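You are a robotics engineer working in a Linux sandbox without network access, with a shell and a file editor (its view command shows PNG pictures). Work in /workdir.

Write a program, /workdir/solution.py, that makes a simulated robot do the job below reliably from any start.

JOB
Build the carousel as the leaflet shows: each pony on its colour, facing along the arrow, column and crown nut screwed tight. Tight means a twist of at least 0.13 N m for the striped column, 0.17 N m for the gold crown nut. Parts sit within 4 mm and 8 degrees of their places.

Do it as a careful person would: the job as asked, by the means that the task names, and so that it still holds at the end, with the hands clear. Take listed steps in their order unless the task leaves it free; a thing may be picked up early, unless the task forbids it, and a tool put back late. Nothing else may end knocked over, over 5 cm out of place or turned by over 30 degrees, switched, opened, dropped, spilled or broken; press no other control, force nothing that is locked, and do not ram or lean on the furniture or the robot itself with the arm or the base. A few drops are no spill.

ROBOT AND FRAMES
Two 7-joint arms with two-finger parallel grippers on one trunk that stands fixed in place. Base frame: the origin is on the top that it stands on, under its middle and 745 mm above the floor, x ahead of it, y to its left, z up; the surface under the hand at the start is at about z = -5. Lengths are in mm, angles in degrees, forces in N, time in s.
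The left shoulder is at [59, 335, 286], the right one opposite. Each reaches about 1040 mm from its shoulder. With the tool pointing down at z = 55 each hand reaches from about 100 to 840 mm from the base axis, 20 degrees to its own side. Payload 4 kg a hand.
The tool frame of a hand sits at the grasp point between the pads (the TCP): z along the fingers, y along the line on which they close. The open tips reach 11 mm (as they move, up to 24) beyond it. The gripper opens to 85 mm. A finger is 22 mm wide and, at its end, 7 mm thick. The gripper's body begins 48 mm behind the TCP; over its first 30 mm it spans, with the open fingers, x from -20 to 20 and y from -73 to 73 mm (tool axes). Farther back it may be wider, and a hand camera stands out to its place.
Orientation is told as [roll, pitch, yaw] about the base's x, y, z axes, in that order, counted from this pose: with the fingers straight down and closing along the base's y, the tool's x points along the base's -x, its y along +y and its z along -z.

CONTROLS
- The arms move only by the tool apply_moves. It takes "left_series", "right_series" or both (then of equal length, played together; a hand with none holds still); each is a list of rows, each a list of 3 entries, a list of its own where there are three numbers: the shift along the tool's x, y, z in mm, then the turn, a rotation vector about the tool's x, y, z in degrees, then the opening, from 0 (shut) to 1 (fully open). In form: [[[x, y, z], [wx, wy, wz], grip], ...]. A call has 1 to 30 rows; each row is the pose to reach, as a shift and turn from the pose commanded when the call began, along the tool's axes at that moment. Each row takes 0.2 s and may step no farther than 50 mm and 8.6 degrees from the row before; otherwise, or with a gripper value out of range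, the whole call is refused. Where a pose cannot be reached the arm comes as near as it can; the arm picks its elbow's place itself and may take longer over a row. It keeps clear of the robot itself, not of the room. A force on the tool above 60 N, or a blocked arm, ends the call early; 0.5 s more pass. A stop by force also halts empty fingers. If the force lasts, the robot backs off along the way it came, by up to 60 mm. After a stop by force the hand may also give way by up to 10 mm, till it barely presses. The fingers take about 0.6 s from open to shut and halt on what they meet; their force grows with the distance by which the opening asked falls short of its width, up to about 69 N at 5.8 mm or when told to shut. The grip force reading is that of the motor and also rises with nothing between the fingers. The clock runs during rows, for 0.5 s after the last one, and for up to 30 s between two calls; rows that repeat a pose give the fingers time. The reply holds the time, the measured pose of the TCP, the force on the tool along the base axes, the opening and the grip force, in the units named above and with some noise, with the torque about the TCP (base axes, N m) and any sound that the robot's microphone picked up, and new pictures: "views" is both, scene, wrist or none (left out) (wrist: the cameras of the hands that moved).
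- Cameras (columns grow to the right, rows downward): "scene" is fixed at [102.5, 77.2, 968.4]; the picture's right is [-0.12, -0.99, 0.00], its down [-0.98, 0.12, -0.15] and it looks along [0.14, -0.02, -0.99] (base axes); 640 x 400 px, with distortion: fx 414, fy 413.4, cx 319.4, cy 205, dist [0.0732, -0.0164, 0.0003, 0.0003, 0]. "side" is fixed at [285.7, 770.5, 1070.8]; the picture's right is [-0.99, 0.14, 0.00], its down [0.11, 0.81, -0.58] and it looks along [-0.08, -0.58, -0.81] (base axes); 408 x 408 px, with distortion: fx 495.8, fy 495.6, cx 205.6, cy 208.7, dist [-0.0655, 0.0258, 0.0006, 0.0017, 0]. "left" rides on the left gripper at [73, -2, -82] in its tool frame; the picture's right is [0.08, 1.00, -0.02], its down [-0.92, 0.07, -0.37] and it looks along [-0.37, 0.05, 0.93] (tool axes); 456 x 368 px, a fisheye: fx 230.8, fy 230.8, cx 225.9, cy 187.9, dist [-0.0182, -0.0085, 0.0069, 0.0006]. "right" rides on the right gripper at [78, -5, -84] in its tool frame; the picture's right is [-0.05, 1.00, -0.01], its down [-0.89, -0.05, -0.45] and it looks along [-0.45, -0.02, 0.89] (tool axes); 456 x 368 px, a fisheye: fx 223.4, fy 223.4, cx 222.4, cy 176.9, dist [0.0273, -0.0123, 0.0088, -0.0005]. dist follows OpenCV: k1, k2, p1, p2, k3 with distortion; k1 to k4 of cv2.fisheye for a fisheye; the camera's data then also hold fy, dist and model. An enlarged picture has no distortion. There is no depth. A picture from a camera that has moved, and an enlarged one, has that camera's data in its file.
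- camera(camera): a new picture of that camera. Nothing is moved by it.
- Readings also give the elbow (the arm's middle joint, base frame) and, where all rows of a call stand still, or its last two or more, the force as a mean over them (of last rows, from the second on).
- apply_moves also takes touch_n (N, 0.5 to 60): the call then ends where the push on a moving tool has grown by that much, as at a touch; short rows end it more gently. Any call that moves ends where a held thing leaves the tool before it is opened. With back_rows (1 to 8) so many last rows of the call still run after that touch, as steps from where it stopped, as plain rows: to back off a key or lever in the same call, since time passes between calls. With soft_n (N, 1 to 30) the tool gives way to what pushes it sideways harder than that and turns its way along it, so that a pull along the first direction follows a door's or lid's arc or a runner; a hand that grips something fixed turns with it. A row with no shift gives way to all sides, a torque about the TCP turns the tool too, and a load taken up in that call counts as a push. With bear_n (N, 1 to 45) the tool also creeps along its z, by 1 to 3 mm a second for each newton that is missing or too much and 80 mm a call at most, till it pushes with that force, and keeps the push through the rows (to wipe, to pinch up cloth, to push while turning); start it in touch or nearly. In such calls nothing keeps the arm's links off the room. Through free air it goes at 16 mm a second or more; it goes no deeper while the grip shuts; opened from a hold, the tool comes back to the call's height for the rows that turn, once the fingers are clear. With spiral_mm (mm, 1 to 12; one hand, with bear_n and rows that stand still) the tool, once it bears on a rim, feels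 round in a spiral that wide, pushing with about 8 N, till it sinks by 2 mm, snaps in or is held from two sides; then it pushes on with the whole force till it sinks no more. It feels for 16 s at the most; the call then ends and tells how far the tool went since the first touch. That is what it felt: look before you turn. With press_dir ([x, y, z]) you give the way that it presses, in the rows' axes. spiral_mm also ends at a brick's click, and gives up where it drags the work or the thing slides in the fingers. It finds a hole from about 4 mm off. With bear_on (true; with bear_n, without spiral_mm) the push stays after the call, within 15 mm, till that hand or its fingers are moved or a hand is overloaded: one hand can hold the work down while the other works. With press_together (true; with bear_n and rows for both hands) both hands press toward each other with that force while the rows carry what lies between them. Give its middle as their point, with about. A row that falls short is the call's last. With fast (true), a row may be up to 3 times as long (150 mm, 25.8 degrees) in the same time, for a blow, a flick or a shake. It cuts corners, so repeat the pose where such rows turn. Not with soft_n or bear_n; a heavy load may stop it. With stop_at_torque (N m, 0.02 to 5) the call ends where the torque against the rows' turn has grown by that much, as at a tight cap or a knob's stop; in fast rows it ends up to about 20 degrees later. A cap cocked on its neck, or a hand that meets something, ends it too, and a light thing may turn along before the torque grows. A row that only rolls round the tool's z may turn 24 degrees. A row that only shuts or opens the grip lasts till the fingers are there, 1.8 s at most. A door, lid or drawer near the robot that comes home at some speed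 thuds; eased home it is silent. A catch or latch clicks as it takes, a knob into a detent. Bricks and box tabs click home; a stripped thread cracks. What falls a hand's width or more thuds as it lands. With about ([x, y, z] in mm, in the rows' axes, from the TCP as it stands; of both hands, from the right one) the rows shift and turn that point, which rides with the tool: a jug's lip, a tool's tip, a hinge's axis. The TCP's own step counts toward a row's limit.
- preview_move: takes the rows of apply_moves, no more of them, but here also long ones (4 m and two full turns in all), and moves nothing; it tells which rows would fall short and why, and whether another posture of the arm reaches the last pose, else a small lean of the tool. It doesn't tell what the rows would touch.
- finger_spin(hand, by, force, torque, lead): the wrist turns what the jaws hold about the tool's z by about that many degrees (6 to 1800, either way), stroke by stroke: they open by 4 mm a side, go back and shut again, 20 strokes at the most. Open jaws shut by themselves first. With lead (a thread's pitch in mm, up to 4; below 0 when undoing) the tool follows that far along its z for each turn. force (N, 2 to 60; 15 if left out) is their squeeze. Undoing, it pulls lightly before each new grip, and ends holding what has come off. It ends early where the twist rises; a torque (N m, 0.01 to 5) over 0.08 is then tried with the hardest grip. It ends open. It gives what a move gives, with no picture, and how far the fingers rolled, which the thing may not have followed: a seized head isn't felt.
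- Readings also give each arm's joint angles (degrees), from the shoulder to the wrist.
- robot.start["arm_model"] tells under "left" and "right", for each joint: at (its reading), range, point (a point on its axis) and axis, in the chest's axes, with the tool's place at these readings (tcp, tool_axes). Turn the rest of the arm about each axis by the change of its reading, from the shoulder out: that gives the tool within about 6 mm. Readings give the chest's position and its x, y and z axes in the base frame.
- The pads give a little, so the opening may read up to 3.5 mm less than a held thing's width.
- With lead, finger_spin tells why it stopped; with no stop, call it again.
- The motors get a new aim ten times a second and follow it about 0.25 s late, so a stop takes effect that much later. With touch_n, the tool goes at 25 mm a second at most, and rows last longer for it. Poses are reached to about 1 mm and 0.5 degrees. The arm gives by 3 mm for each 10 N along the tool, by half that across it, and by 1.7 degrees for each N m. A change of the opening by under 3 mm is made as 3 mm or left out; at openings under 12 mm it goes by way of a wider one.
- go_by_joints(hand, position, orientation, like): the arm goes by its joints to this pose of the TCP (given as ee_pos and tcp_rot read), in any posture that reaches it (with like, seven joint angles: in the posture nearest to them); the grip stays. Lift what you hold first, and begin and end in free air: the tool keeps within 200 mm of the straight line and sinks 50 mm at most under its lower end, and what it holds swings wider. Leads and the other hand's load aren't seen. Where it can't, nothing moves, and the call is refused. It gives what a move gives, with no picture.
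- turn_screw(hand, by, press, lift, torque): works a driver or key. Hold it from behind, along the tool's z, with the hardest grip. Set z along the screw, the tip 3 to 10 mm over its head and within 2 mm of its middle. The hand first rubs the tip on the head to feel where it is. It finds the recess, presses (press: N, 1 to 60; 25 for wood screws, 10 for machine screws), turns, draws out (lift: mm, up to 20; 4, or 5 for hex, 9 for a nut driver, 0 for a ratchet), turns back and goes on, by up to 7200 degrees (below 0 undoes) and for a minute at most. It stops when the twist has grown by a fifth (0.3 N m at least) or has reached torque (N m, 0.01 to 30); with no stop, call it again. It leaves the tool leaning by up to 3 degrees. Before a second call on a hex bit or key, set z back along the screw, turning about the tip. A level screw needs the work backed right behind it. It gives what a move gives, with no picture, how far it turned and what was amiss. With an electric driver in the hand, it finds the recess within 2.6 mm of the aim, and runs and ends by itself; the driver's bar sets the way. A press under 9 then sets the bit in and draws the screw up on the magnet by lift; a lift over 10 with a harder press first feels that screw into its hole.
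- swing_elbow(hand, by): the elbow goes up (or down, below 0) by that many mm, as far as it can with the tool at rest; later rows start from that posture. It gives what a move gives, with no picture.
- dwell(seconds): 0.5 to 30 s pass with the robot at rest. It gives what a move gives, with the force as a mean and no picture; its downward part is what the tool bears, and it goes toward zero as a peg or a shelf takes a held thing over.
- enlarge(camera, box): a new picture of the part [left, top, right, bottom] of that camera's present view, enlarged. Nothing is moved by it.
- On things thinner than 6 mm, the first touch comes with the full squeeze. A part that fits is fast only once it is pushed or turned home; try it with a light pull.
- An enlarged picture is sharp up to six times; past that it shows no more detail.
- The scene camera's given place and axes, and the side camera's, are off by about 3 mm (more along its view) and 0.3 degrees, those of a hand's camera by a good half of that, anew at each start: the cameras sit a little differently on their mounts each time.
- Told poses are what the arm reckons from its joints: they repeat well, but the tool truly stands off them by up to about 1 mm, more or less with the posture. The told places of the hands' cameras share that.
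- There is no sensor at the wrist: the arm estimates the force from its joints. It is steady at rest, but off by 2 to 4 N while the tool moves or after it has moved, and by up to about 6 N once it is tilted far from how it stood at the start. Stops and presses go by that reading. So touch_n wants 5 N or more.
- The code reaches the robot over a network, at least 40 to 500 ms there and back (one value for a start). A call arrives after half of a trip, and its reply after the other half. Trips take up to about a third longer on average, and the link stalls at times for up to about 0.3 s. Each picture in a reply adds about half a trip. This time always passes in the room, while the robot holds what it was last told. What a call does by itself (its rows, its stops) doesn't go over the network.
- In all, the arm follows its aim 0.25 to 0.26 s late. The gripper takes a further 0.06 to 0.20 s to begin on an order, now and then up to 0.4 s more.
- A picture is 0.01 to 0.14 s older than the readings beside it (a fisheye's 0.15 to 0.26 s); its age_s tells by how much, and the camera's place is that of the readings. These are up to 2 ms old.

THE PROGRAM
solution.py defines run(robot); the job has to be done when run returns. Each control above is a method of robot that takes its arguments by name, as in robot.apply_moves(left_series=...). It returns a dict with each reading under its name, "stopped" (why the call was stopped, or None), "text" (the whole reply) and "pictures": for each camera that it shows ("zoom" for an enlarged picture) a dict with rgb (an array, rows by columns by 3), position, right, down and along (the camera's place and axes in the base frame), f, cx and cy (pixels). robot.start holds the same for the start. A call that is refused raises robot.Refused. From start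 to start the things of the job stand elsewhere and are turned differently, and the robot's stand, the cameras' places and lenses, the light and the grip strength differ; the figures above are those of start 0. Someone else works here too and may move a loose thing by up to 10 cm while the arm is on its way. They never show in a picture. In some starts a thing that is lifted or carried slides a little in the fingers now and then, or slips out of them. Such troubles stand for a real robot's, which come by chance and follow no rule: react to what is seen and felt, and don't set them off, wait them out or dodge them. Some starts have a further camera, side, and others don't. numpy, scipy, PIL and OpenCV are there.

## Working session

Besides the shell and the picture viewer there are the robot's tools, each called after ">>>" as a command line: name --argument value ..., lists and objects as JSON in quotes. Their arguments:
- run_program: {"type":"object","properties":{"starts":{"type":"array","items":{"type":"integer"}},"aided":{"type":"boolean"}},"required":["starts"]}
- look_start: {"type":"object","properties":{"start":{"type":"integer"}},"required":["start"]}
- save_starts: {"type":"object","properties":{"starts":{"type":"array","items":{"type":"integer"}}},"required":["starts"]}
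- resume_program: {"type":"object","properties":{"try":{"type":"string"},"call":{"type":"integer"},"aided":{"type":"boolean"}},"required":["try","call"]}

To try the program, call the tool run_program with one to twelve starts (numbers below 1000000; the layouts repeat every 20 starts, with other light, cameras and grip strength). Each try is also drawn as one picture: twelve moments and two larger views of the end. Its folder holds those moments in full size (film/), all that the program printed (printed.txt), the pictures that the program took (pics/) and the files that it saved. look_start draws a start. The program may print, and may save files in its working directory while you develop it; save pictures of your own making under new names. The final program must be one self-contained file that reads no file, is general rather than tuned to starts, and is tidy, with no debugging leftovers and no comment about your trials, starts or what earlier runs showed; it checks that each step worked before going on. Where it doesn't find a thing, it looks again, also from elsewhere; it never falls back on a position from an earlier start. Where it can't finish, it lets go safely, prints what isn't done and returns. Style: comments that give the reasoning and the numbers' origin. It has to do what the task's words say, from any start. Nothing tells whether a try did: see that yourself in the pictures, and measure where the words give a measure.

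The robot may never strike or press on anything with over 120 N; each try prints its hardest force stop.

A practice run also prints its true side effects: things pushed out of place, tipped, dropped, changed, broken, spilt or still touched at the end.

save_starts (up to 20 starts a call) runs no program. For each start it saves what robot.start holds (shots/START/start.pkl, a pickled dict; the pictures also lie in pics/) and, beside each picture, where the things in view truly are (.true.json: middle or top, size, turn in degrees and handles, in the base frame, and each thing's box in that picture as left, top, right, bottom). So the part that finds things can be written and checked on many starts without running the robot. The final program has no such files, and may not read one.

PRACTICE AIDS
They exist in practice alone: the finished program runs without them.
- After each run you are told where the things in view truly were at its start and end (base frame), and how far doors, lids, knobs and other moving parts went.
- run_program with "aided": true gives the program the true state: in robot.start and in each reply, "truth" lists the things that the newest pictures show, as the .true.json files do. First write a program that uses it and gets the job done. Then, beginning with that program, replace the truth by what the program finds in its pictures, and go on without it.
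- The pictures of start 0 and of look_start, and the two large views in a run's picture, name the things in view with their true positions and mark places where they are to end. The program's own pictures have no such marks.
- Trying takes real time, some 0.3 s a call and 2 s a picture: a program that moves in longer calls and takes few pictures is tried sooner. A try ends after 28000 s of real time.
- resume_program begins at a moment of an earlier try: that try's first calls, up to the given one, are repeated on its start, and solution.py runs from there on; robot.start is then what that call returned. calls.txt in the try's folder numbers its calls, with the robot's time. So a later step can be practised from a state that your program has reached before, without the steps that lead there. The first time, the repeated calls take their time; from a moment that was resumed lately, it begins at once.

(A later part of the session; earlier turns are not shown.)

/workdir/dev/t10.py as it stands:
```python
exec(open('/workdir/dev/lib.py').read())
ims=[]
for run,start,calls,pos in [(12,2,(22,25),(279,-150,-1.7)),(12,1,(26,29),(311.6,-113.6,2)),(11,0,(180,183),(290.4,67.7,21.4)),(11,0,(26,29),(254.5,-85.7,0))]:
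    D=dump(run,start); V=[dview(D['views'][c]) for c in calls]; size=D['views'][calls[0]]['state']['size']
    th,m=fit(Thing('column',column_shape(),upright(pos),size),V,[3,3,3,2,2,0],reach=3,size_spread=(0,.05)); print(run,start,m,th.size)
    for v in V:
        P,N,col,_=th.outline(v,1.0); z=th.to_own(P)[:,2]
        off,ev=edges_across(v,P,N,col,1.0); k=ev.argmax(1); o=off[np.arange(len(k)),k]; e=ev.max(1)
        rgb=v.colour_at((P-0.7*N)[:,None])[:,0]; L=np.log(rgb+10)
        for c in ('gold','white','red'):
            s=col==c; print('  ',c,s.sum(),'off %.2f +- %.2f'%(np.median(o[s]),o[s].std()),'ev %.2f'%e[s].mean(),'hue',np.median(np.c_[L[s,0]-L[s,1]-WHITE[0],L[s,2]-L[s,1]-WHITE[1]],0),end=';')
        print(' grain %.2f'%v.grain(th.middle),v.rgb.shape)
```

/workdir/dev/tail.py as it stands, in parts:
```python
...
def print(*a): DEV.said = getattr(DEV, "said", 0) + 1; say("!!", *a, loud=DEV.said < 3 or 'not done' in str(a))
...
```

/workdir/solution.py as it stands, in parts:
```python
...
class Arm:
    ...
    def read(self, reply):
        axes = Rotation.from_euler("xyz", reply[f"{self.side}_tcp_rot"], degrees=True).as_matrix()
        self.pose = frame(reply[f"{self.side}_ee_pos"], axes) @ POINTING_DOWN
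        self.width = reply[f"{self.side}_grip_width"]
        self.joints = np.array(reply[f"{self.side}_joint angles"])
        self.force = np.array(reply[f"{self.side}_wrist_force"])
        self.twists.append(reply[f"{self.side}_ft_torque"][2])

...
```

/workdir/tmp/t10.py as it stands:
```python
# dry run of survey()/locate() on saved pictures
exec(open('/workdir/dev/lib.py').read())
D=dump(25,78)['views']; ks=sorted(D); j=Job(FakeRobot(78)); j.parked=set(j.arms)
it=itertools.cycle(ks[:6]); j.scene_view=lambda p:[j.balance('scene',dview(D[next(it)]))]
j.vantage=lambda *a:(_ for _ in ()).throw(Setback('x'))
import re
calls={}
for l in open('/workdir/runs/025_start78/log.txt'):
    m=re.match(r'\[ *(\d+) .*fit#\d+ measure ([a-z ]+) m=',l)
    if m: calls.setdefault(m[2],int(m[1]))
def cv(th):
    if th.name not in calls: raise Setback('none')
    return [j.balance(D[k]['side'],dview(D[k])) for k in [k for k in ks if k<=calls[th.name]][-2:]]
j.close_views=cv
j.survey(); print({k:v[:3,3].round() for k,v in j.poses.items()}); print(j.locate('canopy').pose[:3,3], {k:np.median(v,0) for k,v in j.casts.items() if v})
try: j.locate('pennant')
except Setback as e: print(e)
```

```bash
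cd /workdir; python3 - <<'EOF'
import ast,re,builtins,collections
s=open('solution.py').read(); t=ast.parse(s)
names=collections.Counter(re.findall(r'[A-Za-z_]\w*',s))
for n in ast.walk(t):
    if isinstance(n,(ast.FunctionDef,ast.ClassDef)) and names[n.name]<2: print('unused def',n.name)
    if isinstance(n,ast.Name) and isinstance(n.ctx,ast.Store) and names[n.id]<2: print('unused name',n.id)
    if isinstance(n,ast.Attribute) and isinstance(n.ctx,ast.Store) and len(re.findall(r'\.'+n.attr+r'\b',s))<2: print('unused attr',n.attr)
import symtable
top=symtable.symtable(s,'s','exec'); g={x.get_name() for x in top.get_symbols() if x.is_assigned() or x.is_imported() or x.is_namespace()}
def walk(tb):
    for x in tb.get_symbols():
        if x.is_global() and x.get_name() not in g and not hasattr(builtins,x.get_name()): print('undefined',x.get_name(),tb.get_name())
        if tb.get_type()=='function' and x.is_local() and not x.is_referenced() and x.get_name() not in('_','.0','self') and not any(x.get_name() in c.get_identifiers() for c in tb.get_children()): print('unref',tb.get_name(),x.get_name())
    for c in tb.get_children(): walk(c)
walk(top)
EOF
(timeout 500 python3 tmp/t10.py 2>&1 | tail -15) ; (cd dev; timeout 300 python3 tplan.py 1 "range(0,2)" 2>&1 | tail -20)
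```

```text
unref anchor colour
unref lathe angles
unref plate half
unref gripper_shape half
unref gripper_shape side
unref pads_shape pad
unref pony_shape colour
unref surround margin
unref surround corners
unref best_fit arguments
unref best_fit options
unref set_at pixel
unref set_at colour
unref tumble colours
unref posture elbow
unref vantage height
unref resting_poses floor
unref leads around
unref holds skyward
unref holds point
unref free_spots rest
unref rests others
unref check_load pitches
unref twist point
{'platform': array([253., -26.,  20.]), 'board': array([272., -26.,  -2.]), 'canopy': array([ 323., -205.,   -4.]), 'column': array([ 192., -174.,   -2.]), 'teal pony': array([193., 236.,  -2.]), 'purple pony': array([276., 238.,  -3.]), 'pink pony': array([195., 138.,  -2.]), 'yellow pony': array([278., 140.,  -2.]), 'nut': array([ 43., -96.,  10.]), 'pennant': array([252., 250.,   1.])}
[ 323.09 -204.71   -2.19] {'scene': array([-0.04,  0.12]), 'right': array([-0.06,  0.11])}
the pennant is not to be found
0 col:l0>pl tea:r0>pl pur:l0>pl pin:r0>pl yel:r15>pl can:l0>co nut:l0>ca pen:l32>nuh22 pen:r0>nuh53
1 col:r0>pl tea:l0>pl pur:r0>pl pin:r0>pl yel:l0>pl can:l0>co nut:l10>bo_(10s) nut:l10>bo(4s) nut:r22>ca pen:r11>bo_(4s)h53 pen:l35>nuh22 pen:r0>nuh53
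```

```bash
cd /workdir; cat tmp/t10.py; cp -r src tmp/src_027; tail -30 solution.py
```

```text
# dry run of survey()/locate() on saved pictures
exec(open('/workdir/dev/lib.py').read())
D=dump(25,78)['views']; ks=sorted(D); j=Job(FakeRobot(78)); j.parked=set(j.arms)
it=itertools.cycle(ks[:6]); j.scene_view=lambda p:[j.balance('scene',dview(D[next(it)]))]
j.vantage=lambda *a:(_ for _ in ()).throw(Setback('x'))
import re
calls={}
for l in open('/workdir/runs/025_start78/log.txt'):
    m=re.match(r'\[ *(\d+) .*fit#\d+ measure ([a-z ]+) m=',l)
    if m: calls.setdefault(m[2],int(m[1]))
def cv(th):
    if th.name not in calls: raise Setback('none')
    return [j.balance(D[k]['side'],dview(D[k])) for k in [k for k in ks if k<=calls[th.name]][-2:]]
j.close_views=cv
j.survey(); print({k:v[:3,3].round() for k,v in j.poses.items()}); print(j.locate('canopy').pose[:3,3], {k:np.median(v,0) for k,v in j.casts.items() if v})
try: j.locate('pennant')
except Setback as e: print(e)
        for _ in range(attempts):
            try:
                if self.shaken:
                    self.shaken = False
                    self.find_carousel()
                if step(name):
                    return True
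            except TROUBLES as trouble:
                print(trouble)
                self.shaken = True
        return False

    def build(self):
        self.survey()
        nut_stands = False
        for name in SEATS:
            if name in ("column", "canopy") and not nut_stands:    # before it rolls away, or the canopy overhangs it
                nut_stands = self.persist(self.set_upright, "nut", 5)
            if not self.persist(self.advance, name, 14):
                raise Setback(f"the {name} could not be fitted")


def run(robot):
    job = Job(robot)
    try:
        job.build()
    except TROUBLES as trouble:
        print(f"{trouble}; not done:", ", ".join(name for name in SEATS if name not in job.built))
    with contextlib.suppress(Setback):    # the hands have let go already
        job.park(*job.arms)
```

>>> run_program --starts '[103,104,105,106,107,108,109,110,111,112,118,119]'

```text
start 103: the program ran to its end; ended at 1196 s after 671 calls; force stops 0; side effects: none; picture: runs/027_start103/film.png
truly, at the start (base frame, mm): pink carousel pony middle [285.0, 174.0, 46.0], turned -86.0 degrees; teal carousel pony middle [197.0, 265.0, 46.0], turned -86.0 degrees; purple carousel pony middle [204.0, 169.0, 46.0], turned -86.0 degrees; yellow carousel pony middle [279.0, 270.0, 46.0], turned -86.0 degrees; striped canopy middle [340.0, -161.0, 20.0], turned 85.0 degrees; blue pennant middle [273.0, 334.0, -3.0], turned -50.0 degrees; striped column middle [215.0, -136.0, 63.0], turned -117.0 degrees; gold crown nut middle [191.0, -211.0, 9.0], turned -92.0 degrees; carousel leaflet middle [560.0, -6.0, 123.0], turned -87.0 degrees; carousel platform middle [267.0, 12.0, 14.0], turned -86.0 degrees; pink t-shirt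 middle [349.0, -458.0, 23.0], its own corners (two of the hem, then the upper outer ends) [[360.0, -537.0, -8.0], [346.0, -465.0, -8.0], [444.0, -402.0, -8.0], [277.0, -518.0, -8.0]], the middle of its top edge [366.0, -373.0, -4.0], 20% lying open; green work board middle [287.0, 14.0, 0.0], turned -86.0 degrees
truly, at the end (base frame, mm): pink carousel pony middle [222.0, 41.0, 52.0], turned -124.0 degrees; teal carousel pony middle [239.0, -29.0, 52.0], turned -34.0 degrees; purple carousel pony middle [310.0, -13.0, 52.0], turned 56.0 degrees; yellow carousel pony middle [293.0, 58.0, 52.0], turned 146.0 degrees; striped canopy middle [266.0, 14.0, 121.0], turned 58.0 degrees; blue pennant middle [259.0, 4.0, 189.0], turned -123.0 degrees; striped column middle [266.0, 14.0, 87.0], turned -1.0 degrees; gold crown nut middle [266.0, 14.0, 160.0], turned -171.0 degrees; pink t-shirt middle [349.0, -458.0, 23.0], its own corners (two of the hem, then the upper outer ends) [[360.0, -537.0, -8.0], [346.0, -465.0, -8.0], [444.0, -402.0, -8.0], [277.0, -518.0, -8.0]], the middle of its top edge [366.0, -373.0, -4.0], 20% lying open

start 104: the program ran to its end; ended at 1114 s after 604 calls; force stops 0; side effects: none; picture: runs/027_start104/film.png
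truly, at the start (base frame, mm): pink carousel pony middle [333.0, 144.0, 53.0], turned -98.0 degrees; teal carousel pony middle [252.0, 155.0, 53.0], turned -98.0 degrees; purple carousel pony middle [239.0, 61.0, 53.0], turned -98.0 degrees; yellow carousel pony middle [319.0, 49.0, 53.0], turned -98.0 degrees; striped canopy middle [297.0, -328.0, 26.0], turned 107.0 degrees; blue pennant middle [389.0, 102.0, 5.0], turned -70.0 degrees; striped column middle [162.0, -245.0, 71.0], turned 86.0 degrees; gold crown nut middle [114.0, -205.0, 7.0], turned 165.0 degrees; carousel leaflet middle [548.0, -125.0, 128.0], turned -95.0 degrees; carousel platform middle [269.0, -104.0, 20.0], turned -98.0 degrees; green work board middle [288.0, -107.0, 6.0], turned -98.0 degrees; pink t-shirt middle [251.0, -581.0, 28.0], its own corners (two of the hem, then the upper outer ends) [[245.0, -660.0, -3.0], [246.0, -588.0, -3.0], [356.0, -546.0, -3.0], [168.0, -625.0, -3.0]], the middle of its top edge [285.0, -501.0, 1.0], 20% lying open; toy giraffe middle [597.0, 242.0, 55.0], turned 117.0 degrees; soap dispenser middle [368.0, 342.0, 78.0], turned -43.0 degrees
truly, at the end (base frame, mm): pink carousel pony middle [257.0, -57.0, 59.0], turned -177.0 degrees; teal carousel pony middle [212.0, -113.0, 59.0], turned -87.0 degrees; purple carousel pony middle [267.0, -158.0, 59.0], turned 3.0 degrees; yellow carousel pony middle [313.0, -103.0, 59.0], turned 93.0 degrees; striped canopy middle [262.0, -108.0, 130.0], turned 65.0 degrees; blue pennant middle [250.0, -109.0, 200.0], turned -176.0 degrees; striped column middle [262.0, -108.0, 95.0], turned -164.0 degrees; gold crown nut middle [262.0, -108.0, 171.0], turned 89.0 degrees; pink t-shirt middle [251.0, -581.0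, 28.0], its own corners (two of the hem, then the upper outer ends) [[245.0, -660.0, -3.0], [246.0, -588.0, -3.0], [356.0, -546.0, -3.0], [168.0, -625.0, -3.0]], the middle of its top edge [285.0, -501.0, 1.0], 20% lying open; toilet roll middle [-22.0, -540.0, 45.0], turned -176.0 degrees; soap dispenser middle [368.0, 342.0, 78.0], turned -43.0 degrees
the purple pony slipped out of the fingers
the purple pony slipped out of the fingers

start 105: the program ran to its end; ended at 1219 s after 766 calls; force stops 0; side effects: none; picture: runs/027_start105/film.png
truly, at the start (base frame, mm): pink carousel pony middle [234.0, 187.0, 48.0], turned -87.0 degrees; teal carousel pony middle [238.0, 91.0, 48.0], turned -87.0 degrees; purple carousel pony middle [320.0, 95.0, 49.0], turned -87.0 degrees; yellow carousel pony middle [315.0, 191.0, 49.0], turned -87.0 degrees; striped canopy middle [363.0, -249.0, 22.0], turned 123.0 degrees; blue pennant middle [452.0, 67.0, -1.0], turned -151.0 degrees; striped column middle [237.0, -231.0, 65.0], turned 101.0 degrees; gold crown nut middle [120.0, -122.0, 6.0], turned 60.0 degrees; carousel leaflet middle [581.0, 26.0, 125.0], turned -87.0 degrees; green work board middle [317.0, -65.0, 2.0], turned -87.0 degrees; carousel platform middle [298.0, -66.0, 16.0], turned -87.0 degrees; book middle [606.0, -494.0, 95.0], turned -172.0 degrees; succulent middle [571.0, 361.0, 45.0], turned -9.0 degrees; water jug middle [321.0, 427.0, 57.0], turned 147.0 degrees; pink t-shirt middle [369.0, -538.0, 24.0], its own corners (two of the hem, then the upper outer ends) [[377.0, -617.0, -6.0], [365.0, -545.0, -6.0], [465.0, -484.0, -7.0], [294.0, -596.0, -7.0]], the middle of its top edge [387.0, -453.0, -3.0],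 20% lying open
truly, at the end (base frame, mm): pink carousel pony middle [279.0, -20.0, 54.0], turned -159.0 degrees; teal carousel pony middle [253.0, -87.0, 54.0], turned -69.0 degrees; purple carousel pony middle [320.0, -113.0, 54.0], turned 21.0 degrees; yellow carousel pony middle [347.0, -46.0, 54.0], turned 111.0 degrees; striped canopy middle [300.0, -66.0, 123.0], turned 82.0 degrees; blue pennant middle [289.0, -71.0, 192.0], turned -158.0 degrees; striped column middle [300.0, -66.0, 89.0], turned -57.0 degrees; gold crown nut middle [300.0, -66.0, 163.0], turned -137.0 degrees; water jug middle [321.0, 427.0, 57.0], turned 147.0 degrees; pink t-shirt middle [369.0, -538.0, 24.0], its own corners (two of the hem, then the upper outer ends) [[377.0, -617.0, -6.0], [365.0, -545.0, -6.0], [465.0, -484.0, -7.0], [294.0, -596.0, -7.0]], the middle of its top edge [387.0, -453.0, -3.0], 20% lying open; jacket middle [-160.0, 697.0, 314.0], turned 7.0 degrees

start 106: the program ran to its end; ended at 1502 s after 848 calls; force stops 0; side effects: none; picture: runs/027_start106/film.png
truly, at the start (base frame, mm): pink carousel pony middle [286.0, 232.0, 50.0], turned -100.0 degrees; teal carousel pony middle [351.0, 119.0, 50.0], turned -100.0 degrees; purple carousel pony middle [269.0, 135.0, 50.0], turned -100.0 degrees; yellow carousel pony middle [367.0, 216.0, 50.0], turned -100.0 degrees; striped canopy middle [313.0, -280.0, 23.0], turned -105.0 degrees; blue pennant middle [479.0, 132.0, 3.0], turned 166.0 degrees; striped column middle [218.0, -149.0, 67.0], turned -18.0 degrees; gold crown nut middle [143.0, -267.0, 13.0], turned -152.0 degrees; carousel leaflet middle [589.0, -44.0, 126.0], turned -101.0 degrees; green work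 board middle [314.0, -39.0, 4.0], turned -100.0 degrees; carousel platform middle [294.0, -36.0, 17.0], turned -100.0 degrees; pink t-shirt middle [263.0, -512.0, 26.0], its own corners (two of the hem, then the upper outer ends) [[254.0, -591.0, -5.0], [258.0, -518.0, -5.0], [369.0, -480.0, -5.0], [178.0, -553.0, -5.0]], the middle of its top edge [300.0, -433.0, -1.0], 20% lying open
truly, at the end (base frame, mm): pink carousel pony middle [267.0, 11.0, 56.0], turned -155.0 degrees; teal carousel pony middle [245.0, -60.0, 56.0], turned -65.0 degrees; purple carousel pony middle [315.0, -81.0, 56.0], turned 25.0 degrees; yellow carousel pony middle [337.0, -11.0, 56.0], turned 115.0 degrees; striped canopy middle [291.0, -35.0, 125.0], turned -93.0 degrees; blue pennant middle [279.0, -40.0, 194.0], turned -156.0 degrees; striped column middle [291.0, -35.0, 91.0], turned 153.0 degrees; gold crown nut middle [291.0, -35.0, 165.0], turned 124.0 degrees; jacket middle [10.0, 807.0, 316.0], turned -5.0 degrees; pink t-shirt middle [263.0, -512.0, 26.0], its own corners (two of the hem, then the upper outer ends) [[254.0, -591.0, -5.0], [258.0, -518.0, -5.0], [369.0, -480.0, -5.0], [178.0, -553.0, -5.0]], the middle of its top edge [300.0, -433.0, -1.0], 20% lying open
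the fingers missed the pennant
no hand gets at the pennant
the pennant is not seen in its seat

start 107: the program ran to its end; ended at 1083 s after 623 calls; force stops 0; side effects: none; picture: runs/027_start107/film.png
truly, at the start (base frame, mm): pink carousel pony middle [182.0, 184.0, 52.0], turned -76.0 degrees; teal carousel pony middle [264.0, 204.0, 52.0], turned -76.0 degrees; purple carousel pony middle [206.0, 88.0, 52.0], turned -76.0 degrees; yellow carousel pony middle [287.0, 109.0, 52.0], turned -76.0 degrees; striped canopy middle [397.0, -248.0, 26.0], turned -45.0 degrees; blue pennant middle [210.0, 252.0, 5.0], turned 116.0 degrees; striped column middle [271.0, -217.0, 69.0], turned 144.0 degrees; gold crown nut middle [144.0, -111.0, 11.0], turned -103.0 degrees; carousel leaflet middle [577.0, -9.0, 130.0], turned -75.0 degrees; green work board middle [317.0, -53.0, 7.0], turned -76.0 degrees; carousel platform middle [298.0, -58.0, 20.0], turned -76.0 degrees; pink t-shirt middle [461.0, -507.0, 29.0], its own corners (two of the hem, then the upper outer ends) [[484.0, -582.0, -1.0], [458.0, -514.0, -1.0], [544.0, -435.0, -2.0], [399.0, -578.0, -2.0]], the middle of its top edge [462.0, -420.0, 2.0], 20% lying open; succulent middle [236.0, -514.0, 50.0], turned -140.0 degrees; book middle [484.0, 500.0, 106.0], turned -80.0 degrees
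truly, at the end (base frame, mm): pink carousel pony middle [260.0, -31.0, 58.0], turned -130.0 degrees; teal carousel pony middle [269.0, -104.0, 58.0], turned -40.0 degrees; purple carousel pony middle [342.0, -95.0, 58.0], turned 50.0 degrees; yellow carousel pony middle [333.0, -22.0, 58.0], turned 140.0 degrees; striped canopy middle [300.0, -63.0, 126.0], turned -69.0 degrees; blue pennant middle [293.0, -73.0, 193.0], turned -128.0 degrees; striped column middle [301.0, -63.0, 92.0], turned 163.0 degrees; gold crown nut middle [301.0, -63.0, 165.0], turned -49.0 degrees; succulent middle [236.0, -514.0, 50.0], turned -140.0 degrees; book middle [484.0, 500.0, 106.0], turned -80.0 degrees; pink t-shirt middle [461.0, -507.0, 29.0], its own corners (two of the hem, then the upper outer ends) [[484.0, -582.0, -1.0], [458.0, -514.0, -1.0], [544.0, -435.0, -2.0], [399.0, -578.0, -2.0]], the middle of its top edge [462.0, -420.0, 2.0], 20% lying open

start 108: the program ran to its end; ended at 1564 s after 860 calls; force stops 0; side effects: none; picture: runs/027_start108/film.png
truly, at the start (base frame, mm): pink carousel pony middle [194.0, 240.0, 51.0], turned -76.0 degrees; teal carousel pony middle [273.0, 259.0, 51.0], turned -76.0 degrees; purple carousel pony middle [298.0, 166.0, 51.0], turned -76.0 degrees; yellow carousel pony middle [218.0, 147.0, 51.0], turned -76.0 degrees; striped canopy middle [411.0, -165.0, 24.0], turned -127.0 degrees; blue pennant middle [350.0, 179.0, 3.0], turned -30.0 degrees; striped column middle [279.0, -133.0, 69.0], turned 18.0 degrees; gold crown nut middle [314.0, -289.0, 14.0], turned 161.0 degrees; carousel leaflet middle [589.0, 66.0, 127.0], turned -74.0 degrees; pink t-shirt middle [474.0, -444.0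, 26.0], its own corners (two of the hem, then the upper outer ends) [[498.0, -519.0, -4.0], [472.0, -451.0, -4.0], [557.0, -372.0, -5.0], [413.0, -516.0, -5.0]], the middle of its top edge [475.0, -357.0, -1.0], 20% lying open; carousel platform middle [309.0, 4.0, 18.0], turned -76.0 degrees; skittle middle [325.0, 505.0, 73.0], turned 30.0 degrees; green work board middle [328.0, 9.0, 4.0], turned -76.0 degrees
truly, at the end (base frame, mm): pink carousel pony middle [258.0, 3.0, 57.0], turned -90.0 degrees; teal carousel pony middle [311.0, -46.0, 57.0], turned 0.0 degrees; purple carousel pony middle [360.0, 7.0, 57.0], turned 90.0 degrees; yellow carousel pony middle [307.0, 57.0, 57.0], turned 180.0 degrees; striped canopy middle [309.0, 5.0, 128.0], turned -149.0 degrees; blue pennant middle [309.0, -7.0, 198.0], turned -89.0 degrees; striped column middle [309.0, 5.0, 93.0], turned -130.0 degrees; gold crown nut middle [309.0, 5.0, 168.0], turned -144.0 degrees; water jug middle [260.0, -544.0, 59.0], turned -72.0 degrees; skittle middle [325.0, 505.0, 73.0], turned 30.0 degrees
the fingers missed the pennant

start 109: the program ran to its end; ended at 1179 s after 765 calls; force stops 0; side effects: none; picture: runs/027_start109/film.png
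truly, at the start (base frame, mm): pink carousel pony middle [189.0, 303.0, 47.0], turned -78.0 degrees; teal carousel pony middle [208.0, 210.0, 47.0], turned -78.0 degrees; purple carousel pony middle [287.0, 226.0, 47.0], turned -78.0 degrees; yellow carousel pony middle [268.0, 319.0, 47.0], turned -78.0 degrees; striped canopy middle [392.0, -145.0, 21.0], turned 77.0 degrees; blue pennant middle [379.0, 212.0, 1.0], turned -51.0 degrees; striped column middle [259.0, -86.0, 63.0], turned 8.0 degrees; gold crown nut middle [201.0, -15.0, 11.0], turned -29.0 degrees; carousel leaflet middle [588.0, 47.0, 125.0], turned -79.0 degrees; carousel platform middle [291.0, 66.0, 15.0], turned -78.0 degrees; green work board middle [309.0, 70.0, 2.0], turned -78.0 degrees
truly, at the end (base frame, mm): pink carousel pony middle [245.0, 94.0, 53.0], turned -124.0 degrees; teal carousel pony middle [261.0, 24.0, 53.0], turned -34.0 degrees; purple carousel pony middle [330.0, 41.0, 53.0], turned 56.0 degrees; yellow carousel pony middle [314.0, 110.0, 53.0], turned 146.0 degrees; striped canopy middle [287.0, 67.0, 120.0], turned 57.0 degrees; blue pennant middle [280.0, 57.0, 187.0], turned -125.0 degrees; striped column middle [287.0, 67.0, 86.0], turned -101.0 degrees; gold crown nut middle [287.0, 67.0, 159.0], turned 112.0 degrees; toy giraffe middle [113.0, 517.0, 52.0], turned 27.0 degrees

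start 110: the program ran to its end; ended at 1392 s after 825 calls; force stops 0; side effects: none; picture: runs/027_start110/film.png
truly, at the start (base frame, mm): pink carousel pony middle [204.0, 344.0, 53.0], turned -78.0 degrees; teal carousel pony middle [224.0, 247.0, 53.0], turned -78.0 degrees; purple carousel pony middle [307.0, 263.0, 53.0], turned -78.0 degrees; yellow carousel pony middle [285.0, 360.0, 53.0], turned -78.0 degrees; striped canopy middle [426.0, -98.0, 26.0], turned -77.0 degrees; blue pennant middle [279.0, 424.0, 4.0], turned 140.0 degrees; striped column middle [286.0, -85.0, 70.0], turned 115.0 degrees; gold crown nut middle [243.0, -96.0, 17.0], turned -169.0 degrees; carousel platform middle [312.0, 97.0, 20.0], turned -78.0 degrees; green work board middle [332.0, 101.0, 7.0], turned -78.0 degrees; carousel leaflet middle [587.0, 176.0, 130.0], turned -76.0 degrees; succulent middle [462.0, 605.0, 50.0], turned -62.0 degrees; pink t-shirt middle [460.0, -357.0, 29.0], its own corners (two of the hem, then the upper outer ends) [[481.0, -434.0, -1.0], [458.0, -365.0, -2.0], [546.0, -289.0, -2.0], [396.0, -427.0, -2.0]], the middle of its top edge [465.0, -271.0, 2.0], 20% lying open
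truly, at the end (base frame, mm): pink carousel pony middle [262.0, 113.0, 59.0], turned -110.0 degrees; teal carousel pony middle [296.0, 47.0, 59.0], turned -20.0 degrees; purple carousel pony middle [362.0, 81.0, 59.0], turned 70.0 degrees; yellow carousel pony middle [328.0, 147.0, 59.0], turned 160.0 degrees; striped canopy middle [312.0, 97.0, 127.0], turned -109.0 degrees; blue pennant middle [308.0, 85.0, 196.0], turned -109.0 degrees; striped column middle [312.0, 97.0, 93.0], turned 5.0 degrees; gold crown nut middle [312.0, 97.0, 167.0], turned -73.0 degrees; toilet roll middle [-63.0, 486.0, 46.0], turned 163.0 degrees; succulent middle [462.0, 605.0, 50.0], turned -62.0 degrees
the nut slid in the fingers

start 111: the program ran to its end; ended at 1174 s after 761 calls; force stops 0; side effects: none; picture: runs/027_start111/film.png
truly, at the start (base frame, mm): pink carousel pony middle [240.0, 243.0, 49.0], turned -82.0 degrees; teal carousel pony middle [253.0, 149.0, 49.0], turned -82.0 degrees; purple carousel pony middle [334.0, 160.0, 49.0], turned -82.0 degrees; yellow carousel pony middle [302.0, 271.0, 49.0], turned -82.0 degrees; striped canopy middle [449.0, -191.0, 22.0], turned -128.0 degrees; blue pennant middle [337.0, 324.0, -1.0], turned 24.0 degrees; striped column middle [285.0, -152.0, 67.0], turned 49.0 degrees; gold crown nut middle [376.0, -290.0, 11.0], turned -98.0 degrees; carousel leaflet middle [617.0, -7.0, 125.0], turned -80.0 degrees; toy giraffe middle [705.0, -368.0, 51.0], turned -57.0 degrees; pink t-shirt middle [440.0, -466.0, 24.0], its own corners (two of the hem, then the upper outer ends) [[456.0, -544.0, -7.0], [437.0, -473.0, -7.0], [531.0, -404.0, -7.0], [371.0, -530.0, -7.0]], the middle of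 its top edge [451.0, -380.0, -3.0], 20% lying open; green work board middle [346.0, 1.0, 2.0], turned -82.0 degrees; carousel platform middle [327.0, -2.0, 16.0], turned -82.0 degrees; succulent middle [227.0, 426.0, 45.0], turned -55.0 degrees; humidifier tank middle [250.0, -484.0, 52.0], turned 151.0 degrees
truly, at the end (base frame, mm): pink carousel pony middle [280.0, 19.0, 55.0], turned -115.0 degrees; teal carousel pony middle [307.0, -48.0, 55.0], turned -25.0 degrees; purple carousel pony middle [373.0, -21.0, 55.0], turned 65.0 degrees; yellow carousel pony middle [346.0, 46.0, 55.0], turned 155.0 degrees; striped canopy middle [327.0, -2.0, 125.0], turned -113.0 degrees; blue pennant middle [321.0, -12.0, 196.0], turned -115.0 degrees; striped column middle [327.0, -1.0, 91.0], turned -27.0 degrees; gold crown nut middle [327.0, -1.0, 166.0], turned -146.0 degrees; humidifier tank middle [250.0, -484.0, 52.0], turned 151.0 degrees; succulent middle [227.0, 426.0, 45.0], turned -55.0 degrees; jacket middle [-198.0, 716.0, 314.0], turned 13.0 degrees; pink t-shirt middle [440.0, -466.0, 24.0], its own corners (two of the hem, then the upper outer ends) [[456.0, -544.0, -7.0], [437.0, -473.0, -7.0], [531.0, -404.0, -7.0], [371.0, -530.0, -7.0]], the middle of its top edge [451.0, -380.0, -3.0], 20% lying open

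start 112: the program ran to its end; ended at 1438 s after 839 calls; force stops 0; side effects: none; picture: runs/027_start112/film.png
truly, at the start (base frame, mm): pink carousel pony middle [343.0, 90.0, 52.0], turned -93.0 degrees; teal carousel pony middle [258.0, 94.0, 52.0], turned -93.0 degrees; purple carousel pony middle [263.0, 193.0, 52.0], turned -93.0 degrees; yellow carousel pony middle [348.0, 189.0, 52.0], turned -93.0 degrees; striped canopy middle [365.0, -277.0, 25.0], turned -94.0 degrees; blue pennant middle [480.0, 203.0, 1.0], turned 39.0 degrees; striped column middle [257.0, -208.0, 69.0], turned 145.0 degrees; gold crown nut middle [73.0, -195.0, 9.0], turned 26.0 degrees; carousel leaflet middle [585.0, -163.0, 128.0], turned -92.0 degrees; carousel platform middle [305.0, -74.0, 19.0], turned -93.0 degrees; green work board middle [325.0, -75.0, 5.0], turned -93.0 degrees; pink t-shirt middle [333.0, -551.0, 27.0], its own corners (two of the hem, then the upper outer ends) [[334.0, -630.0, -3.0], [328.0, -557.0, -4.0], [433.0, -506.0, -4.0], [253.0, -602.0, -4.0]], the middle of its top edge [359.0, -468.0, 0.0], 20% lying open; book middle [564.0, -565.0, 98.0], turned 105.0 degrees
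truly, at the end (base frame, mm): pink carousel pony middle [265.0, -43.0, 57.0], turned -130.0 degrees; teal carousel pony middle [274.0, -117.0, 57.0], turned -40.0 degrees; purple carousel pony middle [348.0, -108.0, 58.0], turned 50.0 degrees; yellow carousel pony middle [339.0, -34.0, 58.0], turned 140.0 degrees; striped canopy middle [307.0, -75.0, 127.0], turned -130.0 degrees; blue pennant middle [298.0, -86.0, 196.0], turned -128.0 degrees; striped column middle [307.0, -76.0, 92.0], turned -58.0 degrees; gold crown nut middle [307.0, -76.0, 167.0], turned -16.0 degrees; jacket middle [-80.0, 728.0, 317.0], turned 2.0 degrees; pink t-shirt middle [333.0, -551.0, 27.0], its own corners (two of the hem, then the upper outer ends) [[334.0, -630.0, -3.0], [328.0, -557.0, -4.0], [433.0, -506.0, -4.0], [253.0, -602.0, -4.0]], the middle of its top edge [359.0, -468.0, 0.0], 20% lying open
the pennant is not seen in its seat

start 118: the program ran to its end; ended at 1863 s after 1084 calls; force stops 0; side effects: none; picture: runs/027_start118/film.png
truly, at the start (base frame, mm): pink carousel pony middle [196.0, 134.0, 48.0], turned -89.0 degrees; teal carousel pony middle [194.0, 232.0, 48.0], turned -89.0 degrees; purple carousel pony middle [277.0, 234.0, 48.0], turned -89.0 degrees; yellow carousel pony middle [279.0, 136.0, 48.0], turned -89.0 degrees; striped canopy middle [323.0, -206.0, 21.0], turned 48.0 degrees; blue pennant middle [253.0, 220.0, 0.0], turned -25.0 degrees; striped column middle [193.0, -175.0, 65.0], turned -52.0 degrees; gold crown nut middle [39.0, -113.0, 4.0], turned 71.0 degrees; carousel leaflet middle [538.0, 32.0, 124.0], turned -90.0 degrees; toilet roll middle [538.0, 426.0, 40.0], turned 147.0 degrees;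 skittle middle [235.0, 435.0, 70.0], turned -32.0 degrees; green work board middle [273.0, -26.0, 1.0], turned -89.0 degrees; pink t-shirt middle [314.0, -501.0, 23.0], its own corners (two of the hem, then the upper outer ends) [[320.0, -579.0, -8.0], [310.0, -508.0, -8.0], [411.0, -449.0, -8.0], [238.0, -557.0, -8.0]], the middle of its top edge [335.0, -416.0, -4.0], 20% lying open; carousel platform middle [253.0, -27.0, 15.0], turned -89.0 degrees
truly, at the end (base frame, mm): pink carousel pony middle [203.0, -14.0, 54.0], turned -103.0 degrees; teal carousel pony middle [244.0, -75.0, 54.0], turned -13.0 degrees; purple carousel pony middle [304.0, -34.0, 54.0], turned 77.0 degrees; yellow carousel pony middle [263.0, 27.0, 54.0], turned 167.0 degrees; striped canopy middle [253.0, -24.0, 123.0], turned 18.0 degrees; blue pennant middle [251.0, -36.0, 192.0], turned -103.0 degrees; striped column middle [254.0, -24.0, 89.0], turned 83.0 degrees; gold crown nut middle [254.0, -24.0, 163.0], turned -147.0 degrees; skittle middle [235.0, 435.0, 70.0], turned -32.0 degrees; pink t-shirt middle [314.0, -501.0, 23.0], its own corners (two of the hem, then the upper outer ends) [[320.0, -579.0, -8.0], [310.0, -508.0, -8.0], [411.0, -449.0, -8.0], [238.0, -557.0, -8.0]], the middle of its top edge [335.0, -416.0, -4.0], 20% lying open
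the pink pony slipped out of the fingers
the pink pony slipped out of the fingers
the pink pony does not go down
the nut is not where it was
the pennant slipped out of the fingers

start 119: the program ran to its end; ended at 1290 s after 868 calls; force stops 0; side effects: none; picture: runs/027_start119/film.png
truly, at the start (base frame, mm): pink carousel pony middle [133.0, 185.0, 52.0], turned -81.0 degrees; teal carousel pony middle [148.0, 92.0, 52.0], turned -81.0 degrees; purple carousel pony middle [228.0, 103.0, 52.0], turned -81.0 degrees; yellow carousel pony middle [213.0, 197.0, 52.0], turned -81.0 degrees; striped canopy middle [299.0, -248.0, 26.0], turned 84.0 degrees; blue pennant middle [331.0, 242.0, 5.0], turned 88.0 degrees; striped column middle [186.0, -207.0, 68.0], turned -145.0 degrees; gold crown nut middle [98.0, -100.0, 12.0], turned -128.0 degrees; carousel leaflet middle [509.0, 8.0, 131.0], turned -82.0 degrees; pink t-shirt middle [348.0, -518.0, 30.0], its own corners (two of the hem, then the upper outer ends) [[365.0, -595.0, 0.0], [345.0, -525.0, 0.0], [438.0, -453.0, 0.0], [281.0, -584.0, 0.0]], the middle of its top edge [357.0, -431.0, 4.0], 20% lying open; carousel platform middle [224.0, -56.0, 21.0], turned -81.0 degrees; green work board middle [243.0, -53.0, 8.0], turned -81.0 degrees
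truly, at the end (base frame, mm): pink carousel pony middle [180.0, -35.0, 58.0], turned -121.0 degrees; teal carousel pony middle [201.0, -104.0, 58.0], turned -31.0 degrees; purple carousel pony middle [269.0, -83.0, 58.0], turned 59.0 degrees; yellow carousel pony middle [249.0, -15.0, 58.0], turned 149.0 degrees; striped canopy middle [225.0, -60.0, 123.0], turned 61.0 degrees; blue pennant middle [219.0, -70.0, 189.0], turned -120.0 degrees; striped column middle [225.0, -59.0, 91.0], turned 43.0 degrees; gold crown nut middle [225.0, -59.0, 161.0], turned 63.0 degrees; succulent middle [116.0, -517.0, 51.0], turned 113.0 degrees; humidifier tank middle [297.0, 442.0, 59.0], turned -19.0 degrees; pink t-shirt middle [348.0, -518.0, 30.0], its own corners (two of the hem, then the upper outer ends) [[365.0, -595.0, 0.0], [345.0, -525.0, 0.0], [438.0, -453.0, 0.0], [281.0, -584.0, 0.0]], the middle of its top edge [357.0, -431.0, 4.0], 20% lying open
```

```bash
cd /workdir; cmp solution.py runs/027_start103/solution.py && echo same; head -c 600 runs/027_start110/calls.txt; echo; python3 - <<'EOF'
import numpy as np, glob
from PIL import Image, ImageDraw
# pink, teal, purple, yellow, canopy, pennant, column, nut: x,y,z,yaw as the run told them
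E={103:[(222,41,52,-124),(239,-29,52,-34),(310,-13,52,56),(293,58,52,146),(266,14,121,58),(259,4,189,-123),(266,14,87,0),(266,14,160,0)],
104:[(257,-57,59,-177),(212,-113,59,-87),(267,-158,59,3),(313,-103,59,93),(262,-108,130,65),(250,-109,200,-176),(262,-108,95,0),(262,-108,171,0)],
105:[(279,-20,54,-159),(253,-87,54,-69),(320,-113,54,21),(347,-46,54,111),(300,-66,123,82),(289,-71,192,-158),(300,-66,89,0),(300,-66,163,0)],
106:[(267,11,56,-155),(245,-60,56,-65),(315,-81,56,25),(337,-11,56,115),(291,-35,125,-93),(279,-40,194,-156),(291,-35,91,0),(291,-35,165,0)],
107:[(260,-31,58,-130),(269,-104,58,-40),(342,-95,58,50),(333,-22,58,140),(300,-63,126,-69),(293,-73,193,-128),(301,-63,92,0),(301,-63,165,0)],
108:[(258,3,57,-90),(311,-46,57,0),(360,7,57,90),(307,57,57,180),(309,5,128,-149),(309,-7,198,-89),(309,5,93,0),(309,5,168,0)],
109:[(245,94,53,-124),(261,24,53,-34),(330,41,53,56),(314,110,53,146),(287,67,120,57),(280,57,187,-125),(287,67,86,0),(287,67,159,0)],
110:[(262,113,59,-110),(296,47,59,-20),(362,81,59,70),(328,147,59,160),(312,97,127,-109),(308,85,196,-109),(312,97,93,0),(312,97,167,0)],
111:[(280,19,55,-115),(307,-48,55,-25),(373,-21,55,65),(346,46,55,155),(327,-2,125,-113),(321,-12,196,-115),(327,-1,91,0),(327,-1,166,0)],
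112:[(265,-43,57,-130),(274,-117,57,-40),(348,-108,58,50),(339,-34,58,140),(307,-75,127,-130),(298,-86,196,-128),(307,-76,92,0),(307,-76,167,0)],
118:[(203,-14,54,-103),(244,-75,54,-13),(304,-34,54,77),(263,27,54,167),(253,-24,123,18),(251,-36,192,-103),(254,-24,89,0),(254,-24,163,0)],
119:[(180,-35,58,-121),(201,-104,58,-31),(269,-83,58,59),(249,-15,58,149),(225,-60,123,61),(219,-70,189,-120),(225,-59,91,0),(225,-59,161,0)]}
w=lambda a,p=360:(a+p/2)%p-p/2
for s,v in E.items():
    v=np.array(v,float); c=v[6]; P=v[0,3]
    own=lambda r:(np.array([[np.cos(a:=np.radians(r[3])),np.sin(a)],[-np.sin(a),np.cos(a)]])@(r[:2]-c[:2]))
    po=np.array([own(r) for r in v[:4]])
    print(s,'pony yaw',w(v[:4,3]-P-[0,90,180,270]),'pony xy',po.mean(0).round(1),'spread',np.ptp(po,axis=0).max().round(1),'canopy',w(v[4,3]-P,60),'pennant',w(v[5,3]-P),own(v[5]).round(),'z over column',v[[4,7,5],2]-c[2])
ims=[]
for s in E:
    im=Image.open(sorted(glob.glob(f'runs/027_start{s}/film/*'))[-1]).convert('RGB').resize((480,300)); ImageDraw.Draw(im).text((4,4),str(s),fill='yellow'); ims.append(im)
m=Image.new('RGB',(480*3,300*4))
for i,im in enumerate(ims): m.paste(im,(480*(i%3),300*(i//3)))
m.save('tmp/ends027.png')
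ims=[]
for s in E:
    f=sorted(glob.glob(f'runs/027_start{s}/pics/*.png'),key=lambda p:int(p.split('/')[-1].split('_')[0]))
    im=Image.open(f[-1]).convert('RGB'); im.thumbnail((380,380)); ImageDraw.Draw(im).text((4,4),str(s),fill='yellow'); ims.append(im)
m=Image.new('RGB',(380*4,380*3))
for i,im in enumerate(ims): m.paste(im,(380*(i%4),380*(i//4)))
m.save('tmp/last027.png')
EOF
```

```text
same
1 12.8 s go_by_joints
2 17.2 s go_by_joints
3 20.4 s go_by_joints
4 24.8 s go_by_joints
5 24.9 s enlarge
6 25.1 s enlarge
7 25.2 s enlarge
8 25.4 s enlarge
9 25.6 s enlarge
10 25.7 s enlarge
11 29.0 s enlarge
12 29.2 s enlarge
13 29.4 s enlarge
14 29.5 s enlarge
15 29.7 s enlarge
16 29.9 s enlarge
17 47.0 s go_by_joints
18 51.8 s go_by_joints
19 52.9 s dwell
20 53.0 s enlarge
21 54.1 s dwell
22 54.2 s enlarge
23 55.4 s dwell
24 55.5 s enlarge
25 57.2 s apply_moves
26 58.3 s dwell
27 58.4 s enlarge
28 63.2 s go_by_joints
29 64.3 s dwell
30 64.4 s enlarge
31 69.8 s apply_moves
32 71.0 s dwell
33
103 pony yaw [0. 0. 0. 0.] pony xy [  2.1 -51.4] spread 0.8 canopy 2.0 pennant 1.0 [12. -0.] z over column [ 34.  73. 102.]
104 pony yaw [0. 0. 0. 0.] pony xy [  2.4 -50.7] spread 1.0 canopy 2.0 pennant 1.0 [12.  0.] z over column [ 35.  76. 105.]
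105 pony yaw [0. 0. 0. 0.] pony xy [  2.4 -51. ] spread 1.3 canopy 1.0 pennant 1.0 [12.  1.] z over column [ 34.  74. 103.]
106 pony yaw [0. 0. 0. 0.] pony xy [  2.5 -51.9] spread 0.9 canopy 2.0 pennant -1.0 [13. -0.] z over column [ 34.  74. 103.]
107 pony yaw [0. 0. 0. 0.] pony xy [  1.8 -52. ] spread 0.0 canopy 1.0 pennant 2.0 [13. -0.] z over column [ 34.  73. 101.]
108 pony yaw [0. 0. 0. 0.] pony xy [  2.  -51.2] spread 1.0 canopy 1.0 pennant 1.0 [12. -0.] z over column [ 35.  75. 105.]
109 pony yaw [0. 0. 0. 0.] pony xy [  1.9 -50.3] spread 1.4 canopy 1.0 pennant -1.0 [12.  0.] z over column [ 34.  73. 101.]
110 pony yaw [0. 0. 0. 0.] pony xy [  2.1 -52.5] spread 0.0 canopy 1.0 pennant 1.0 [13.  0.] z over column [ 34.  74. 103.]
111 pony yaw [0. 0. 0. 0.] pony xy [  1.9 -50.7] spread 1.3 canopy 2.0 pennant 0.0 [13. -1.] z over column [ 34.  75. 105.]
112 pony yaw [0. 0. 0. 0.] pony xy [  1.8 -52.7] spread 1.4 canopy 0.0 pennant 2.0 [13. -1.] z over column [ 35.  75. 104.]
118 pony yaw [0. 0. 0. 0.] pony xy [  1.9 -51.6] spread 1.2 canopy 1.0 pennant 0.0 [12. -0.] z over column [ 34.  74. 103.]
119 pony yaw [0. 0. 0. 0.] pony xy [  2.3 -50.5] spread 0.9 canopy 2.0 pennant 1.0 [13.  0.] z over column [32. 70. 98.]
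```

View /workdir/runs/027_start118/film.png

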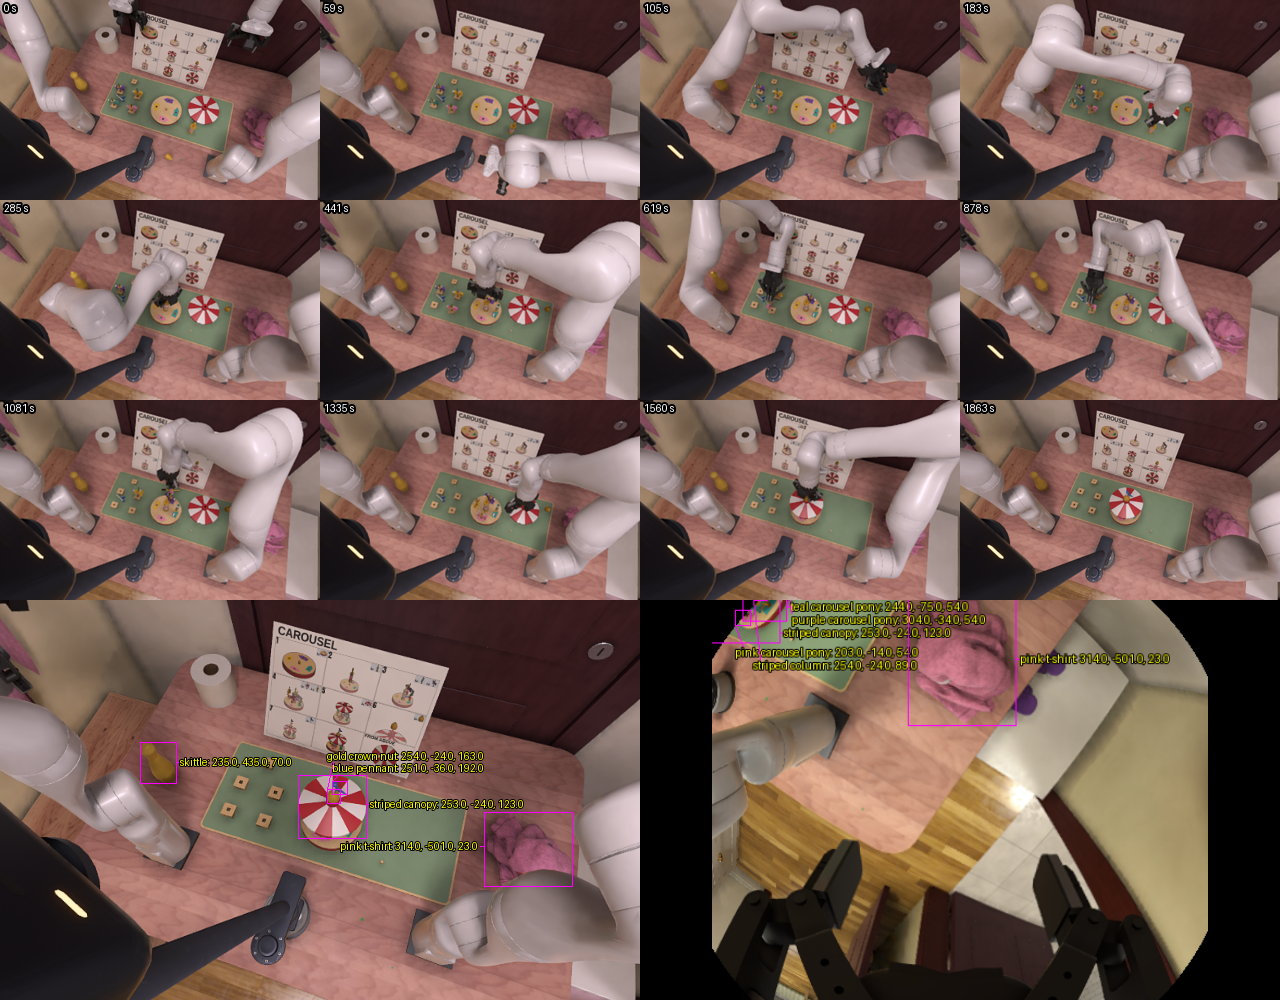

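View /workdir/tmp/ends027.png

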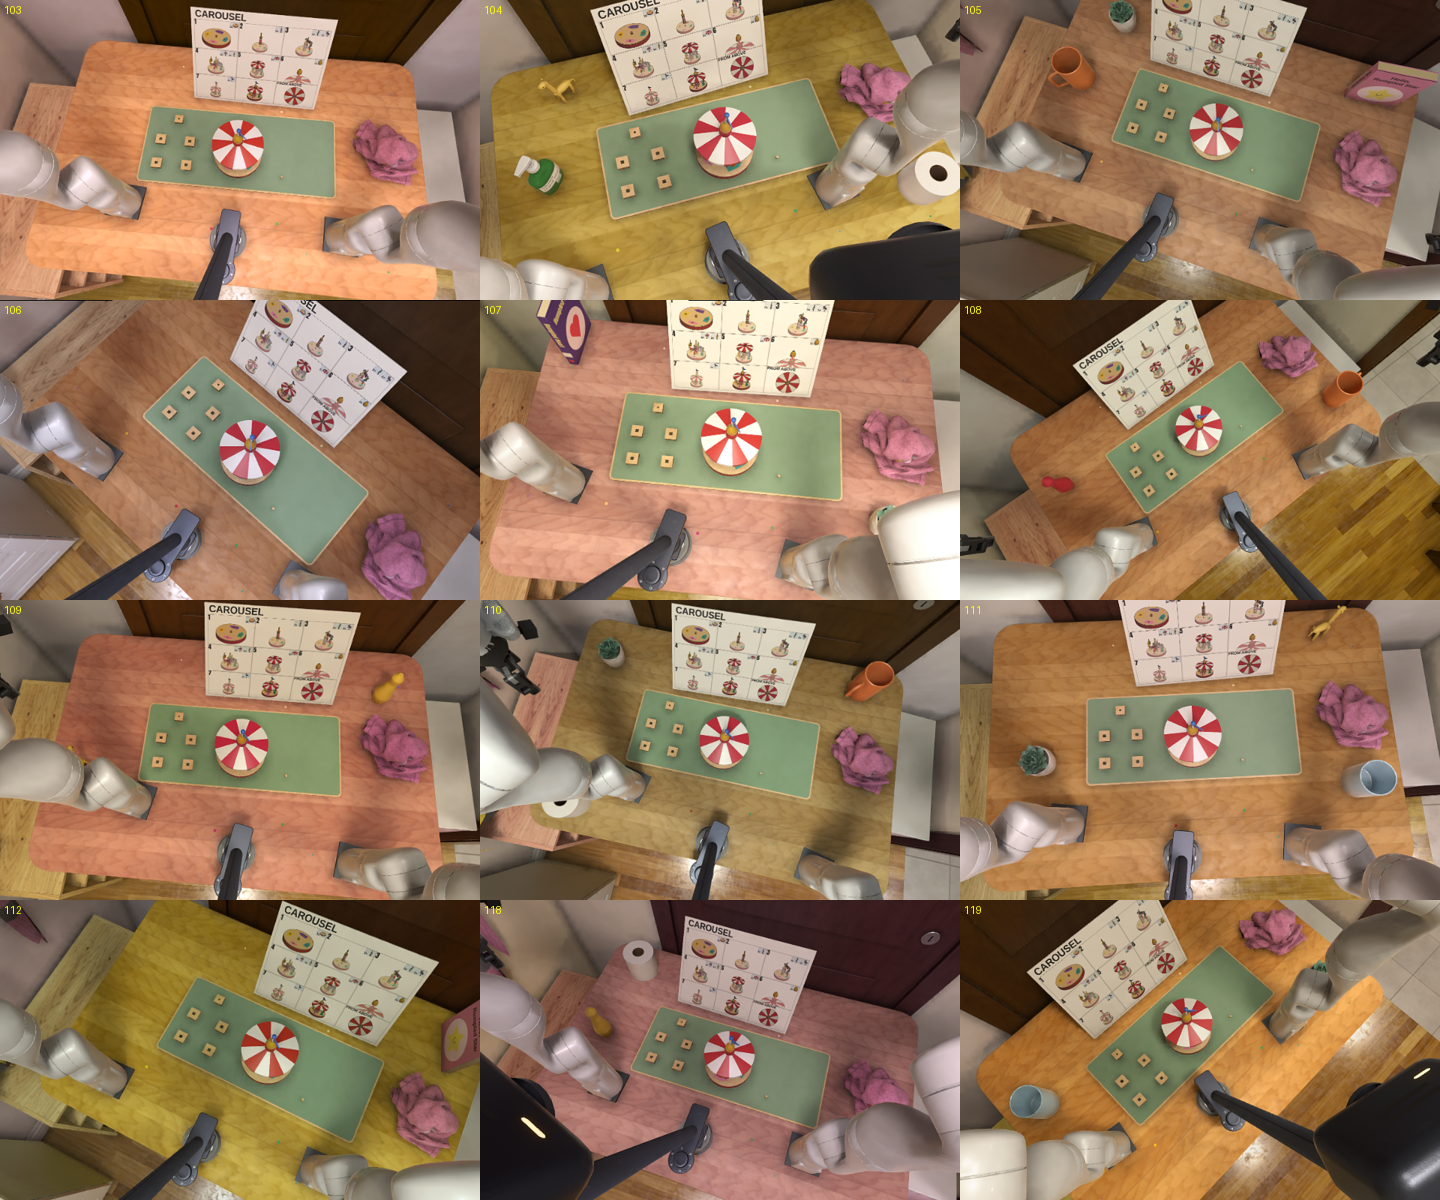

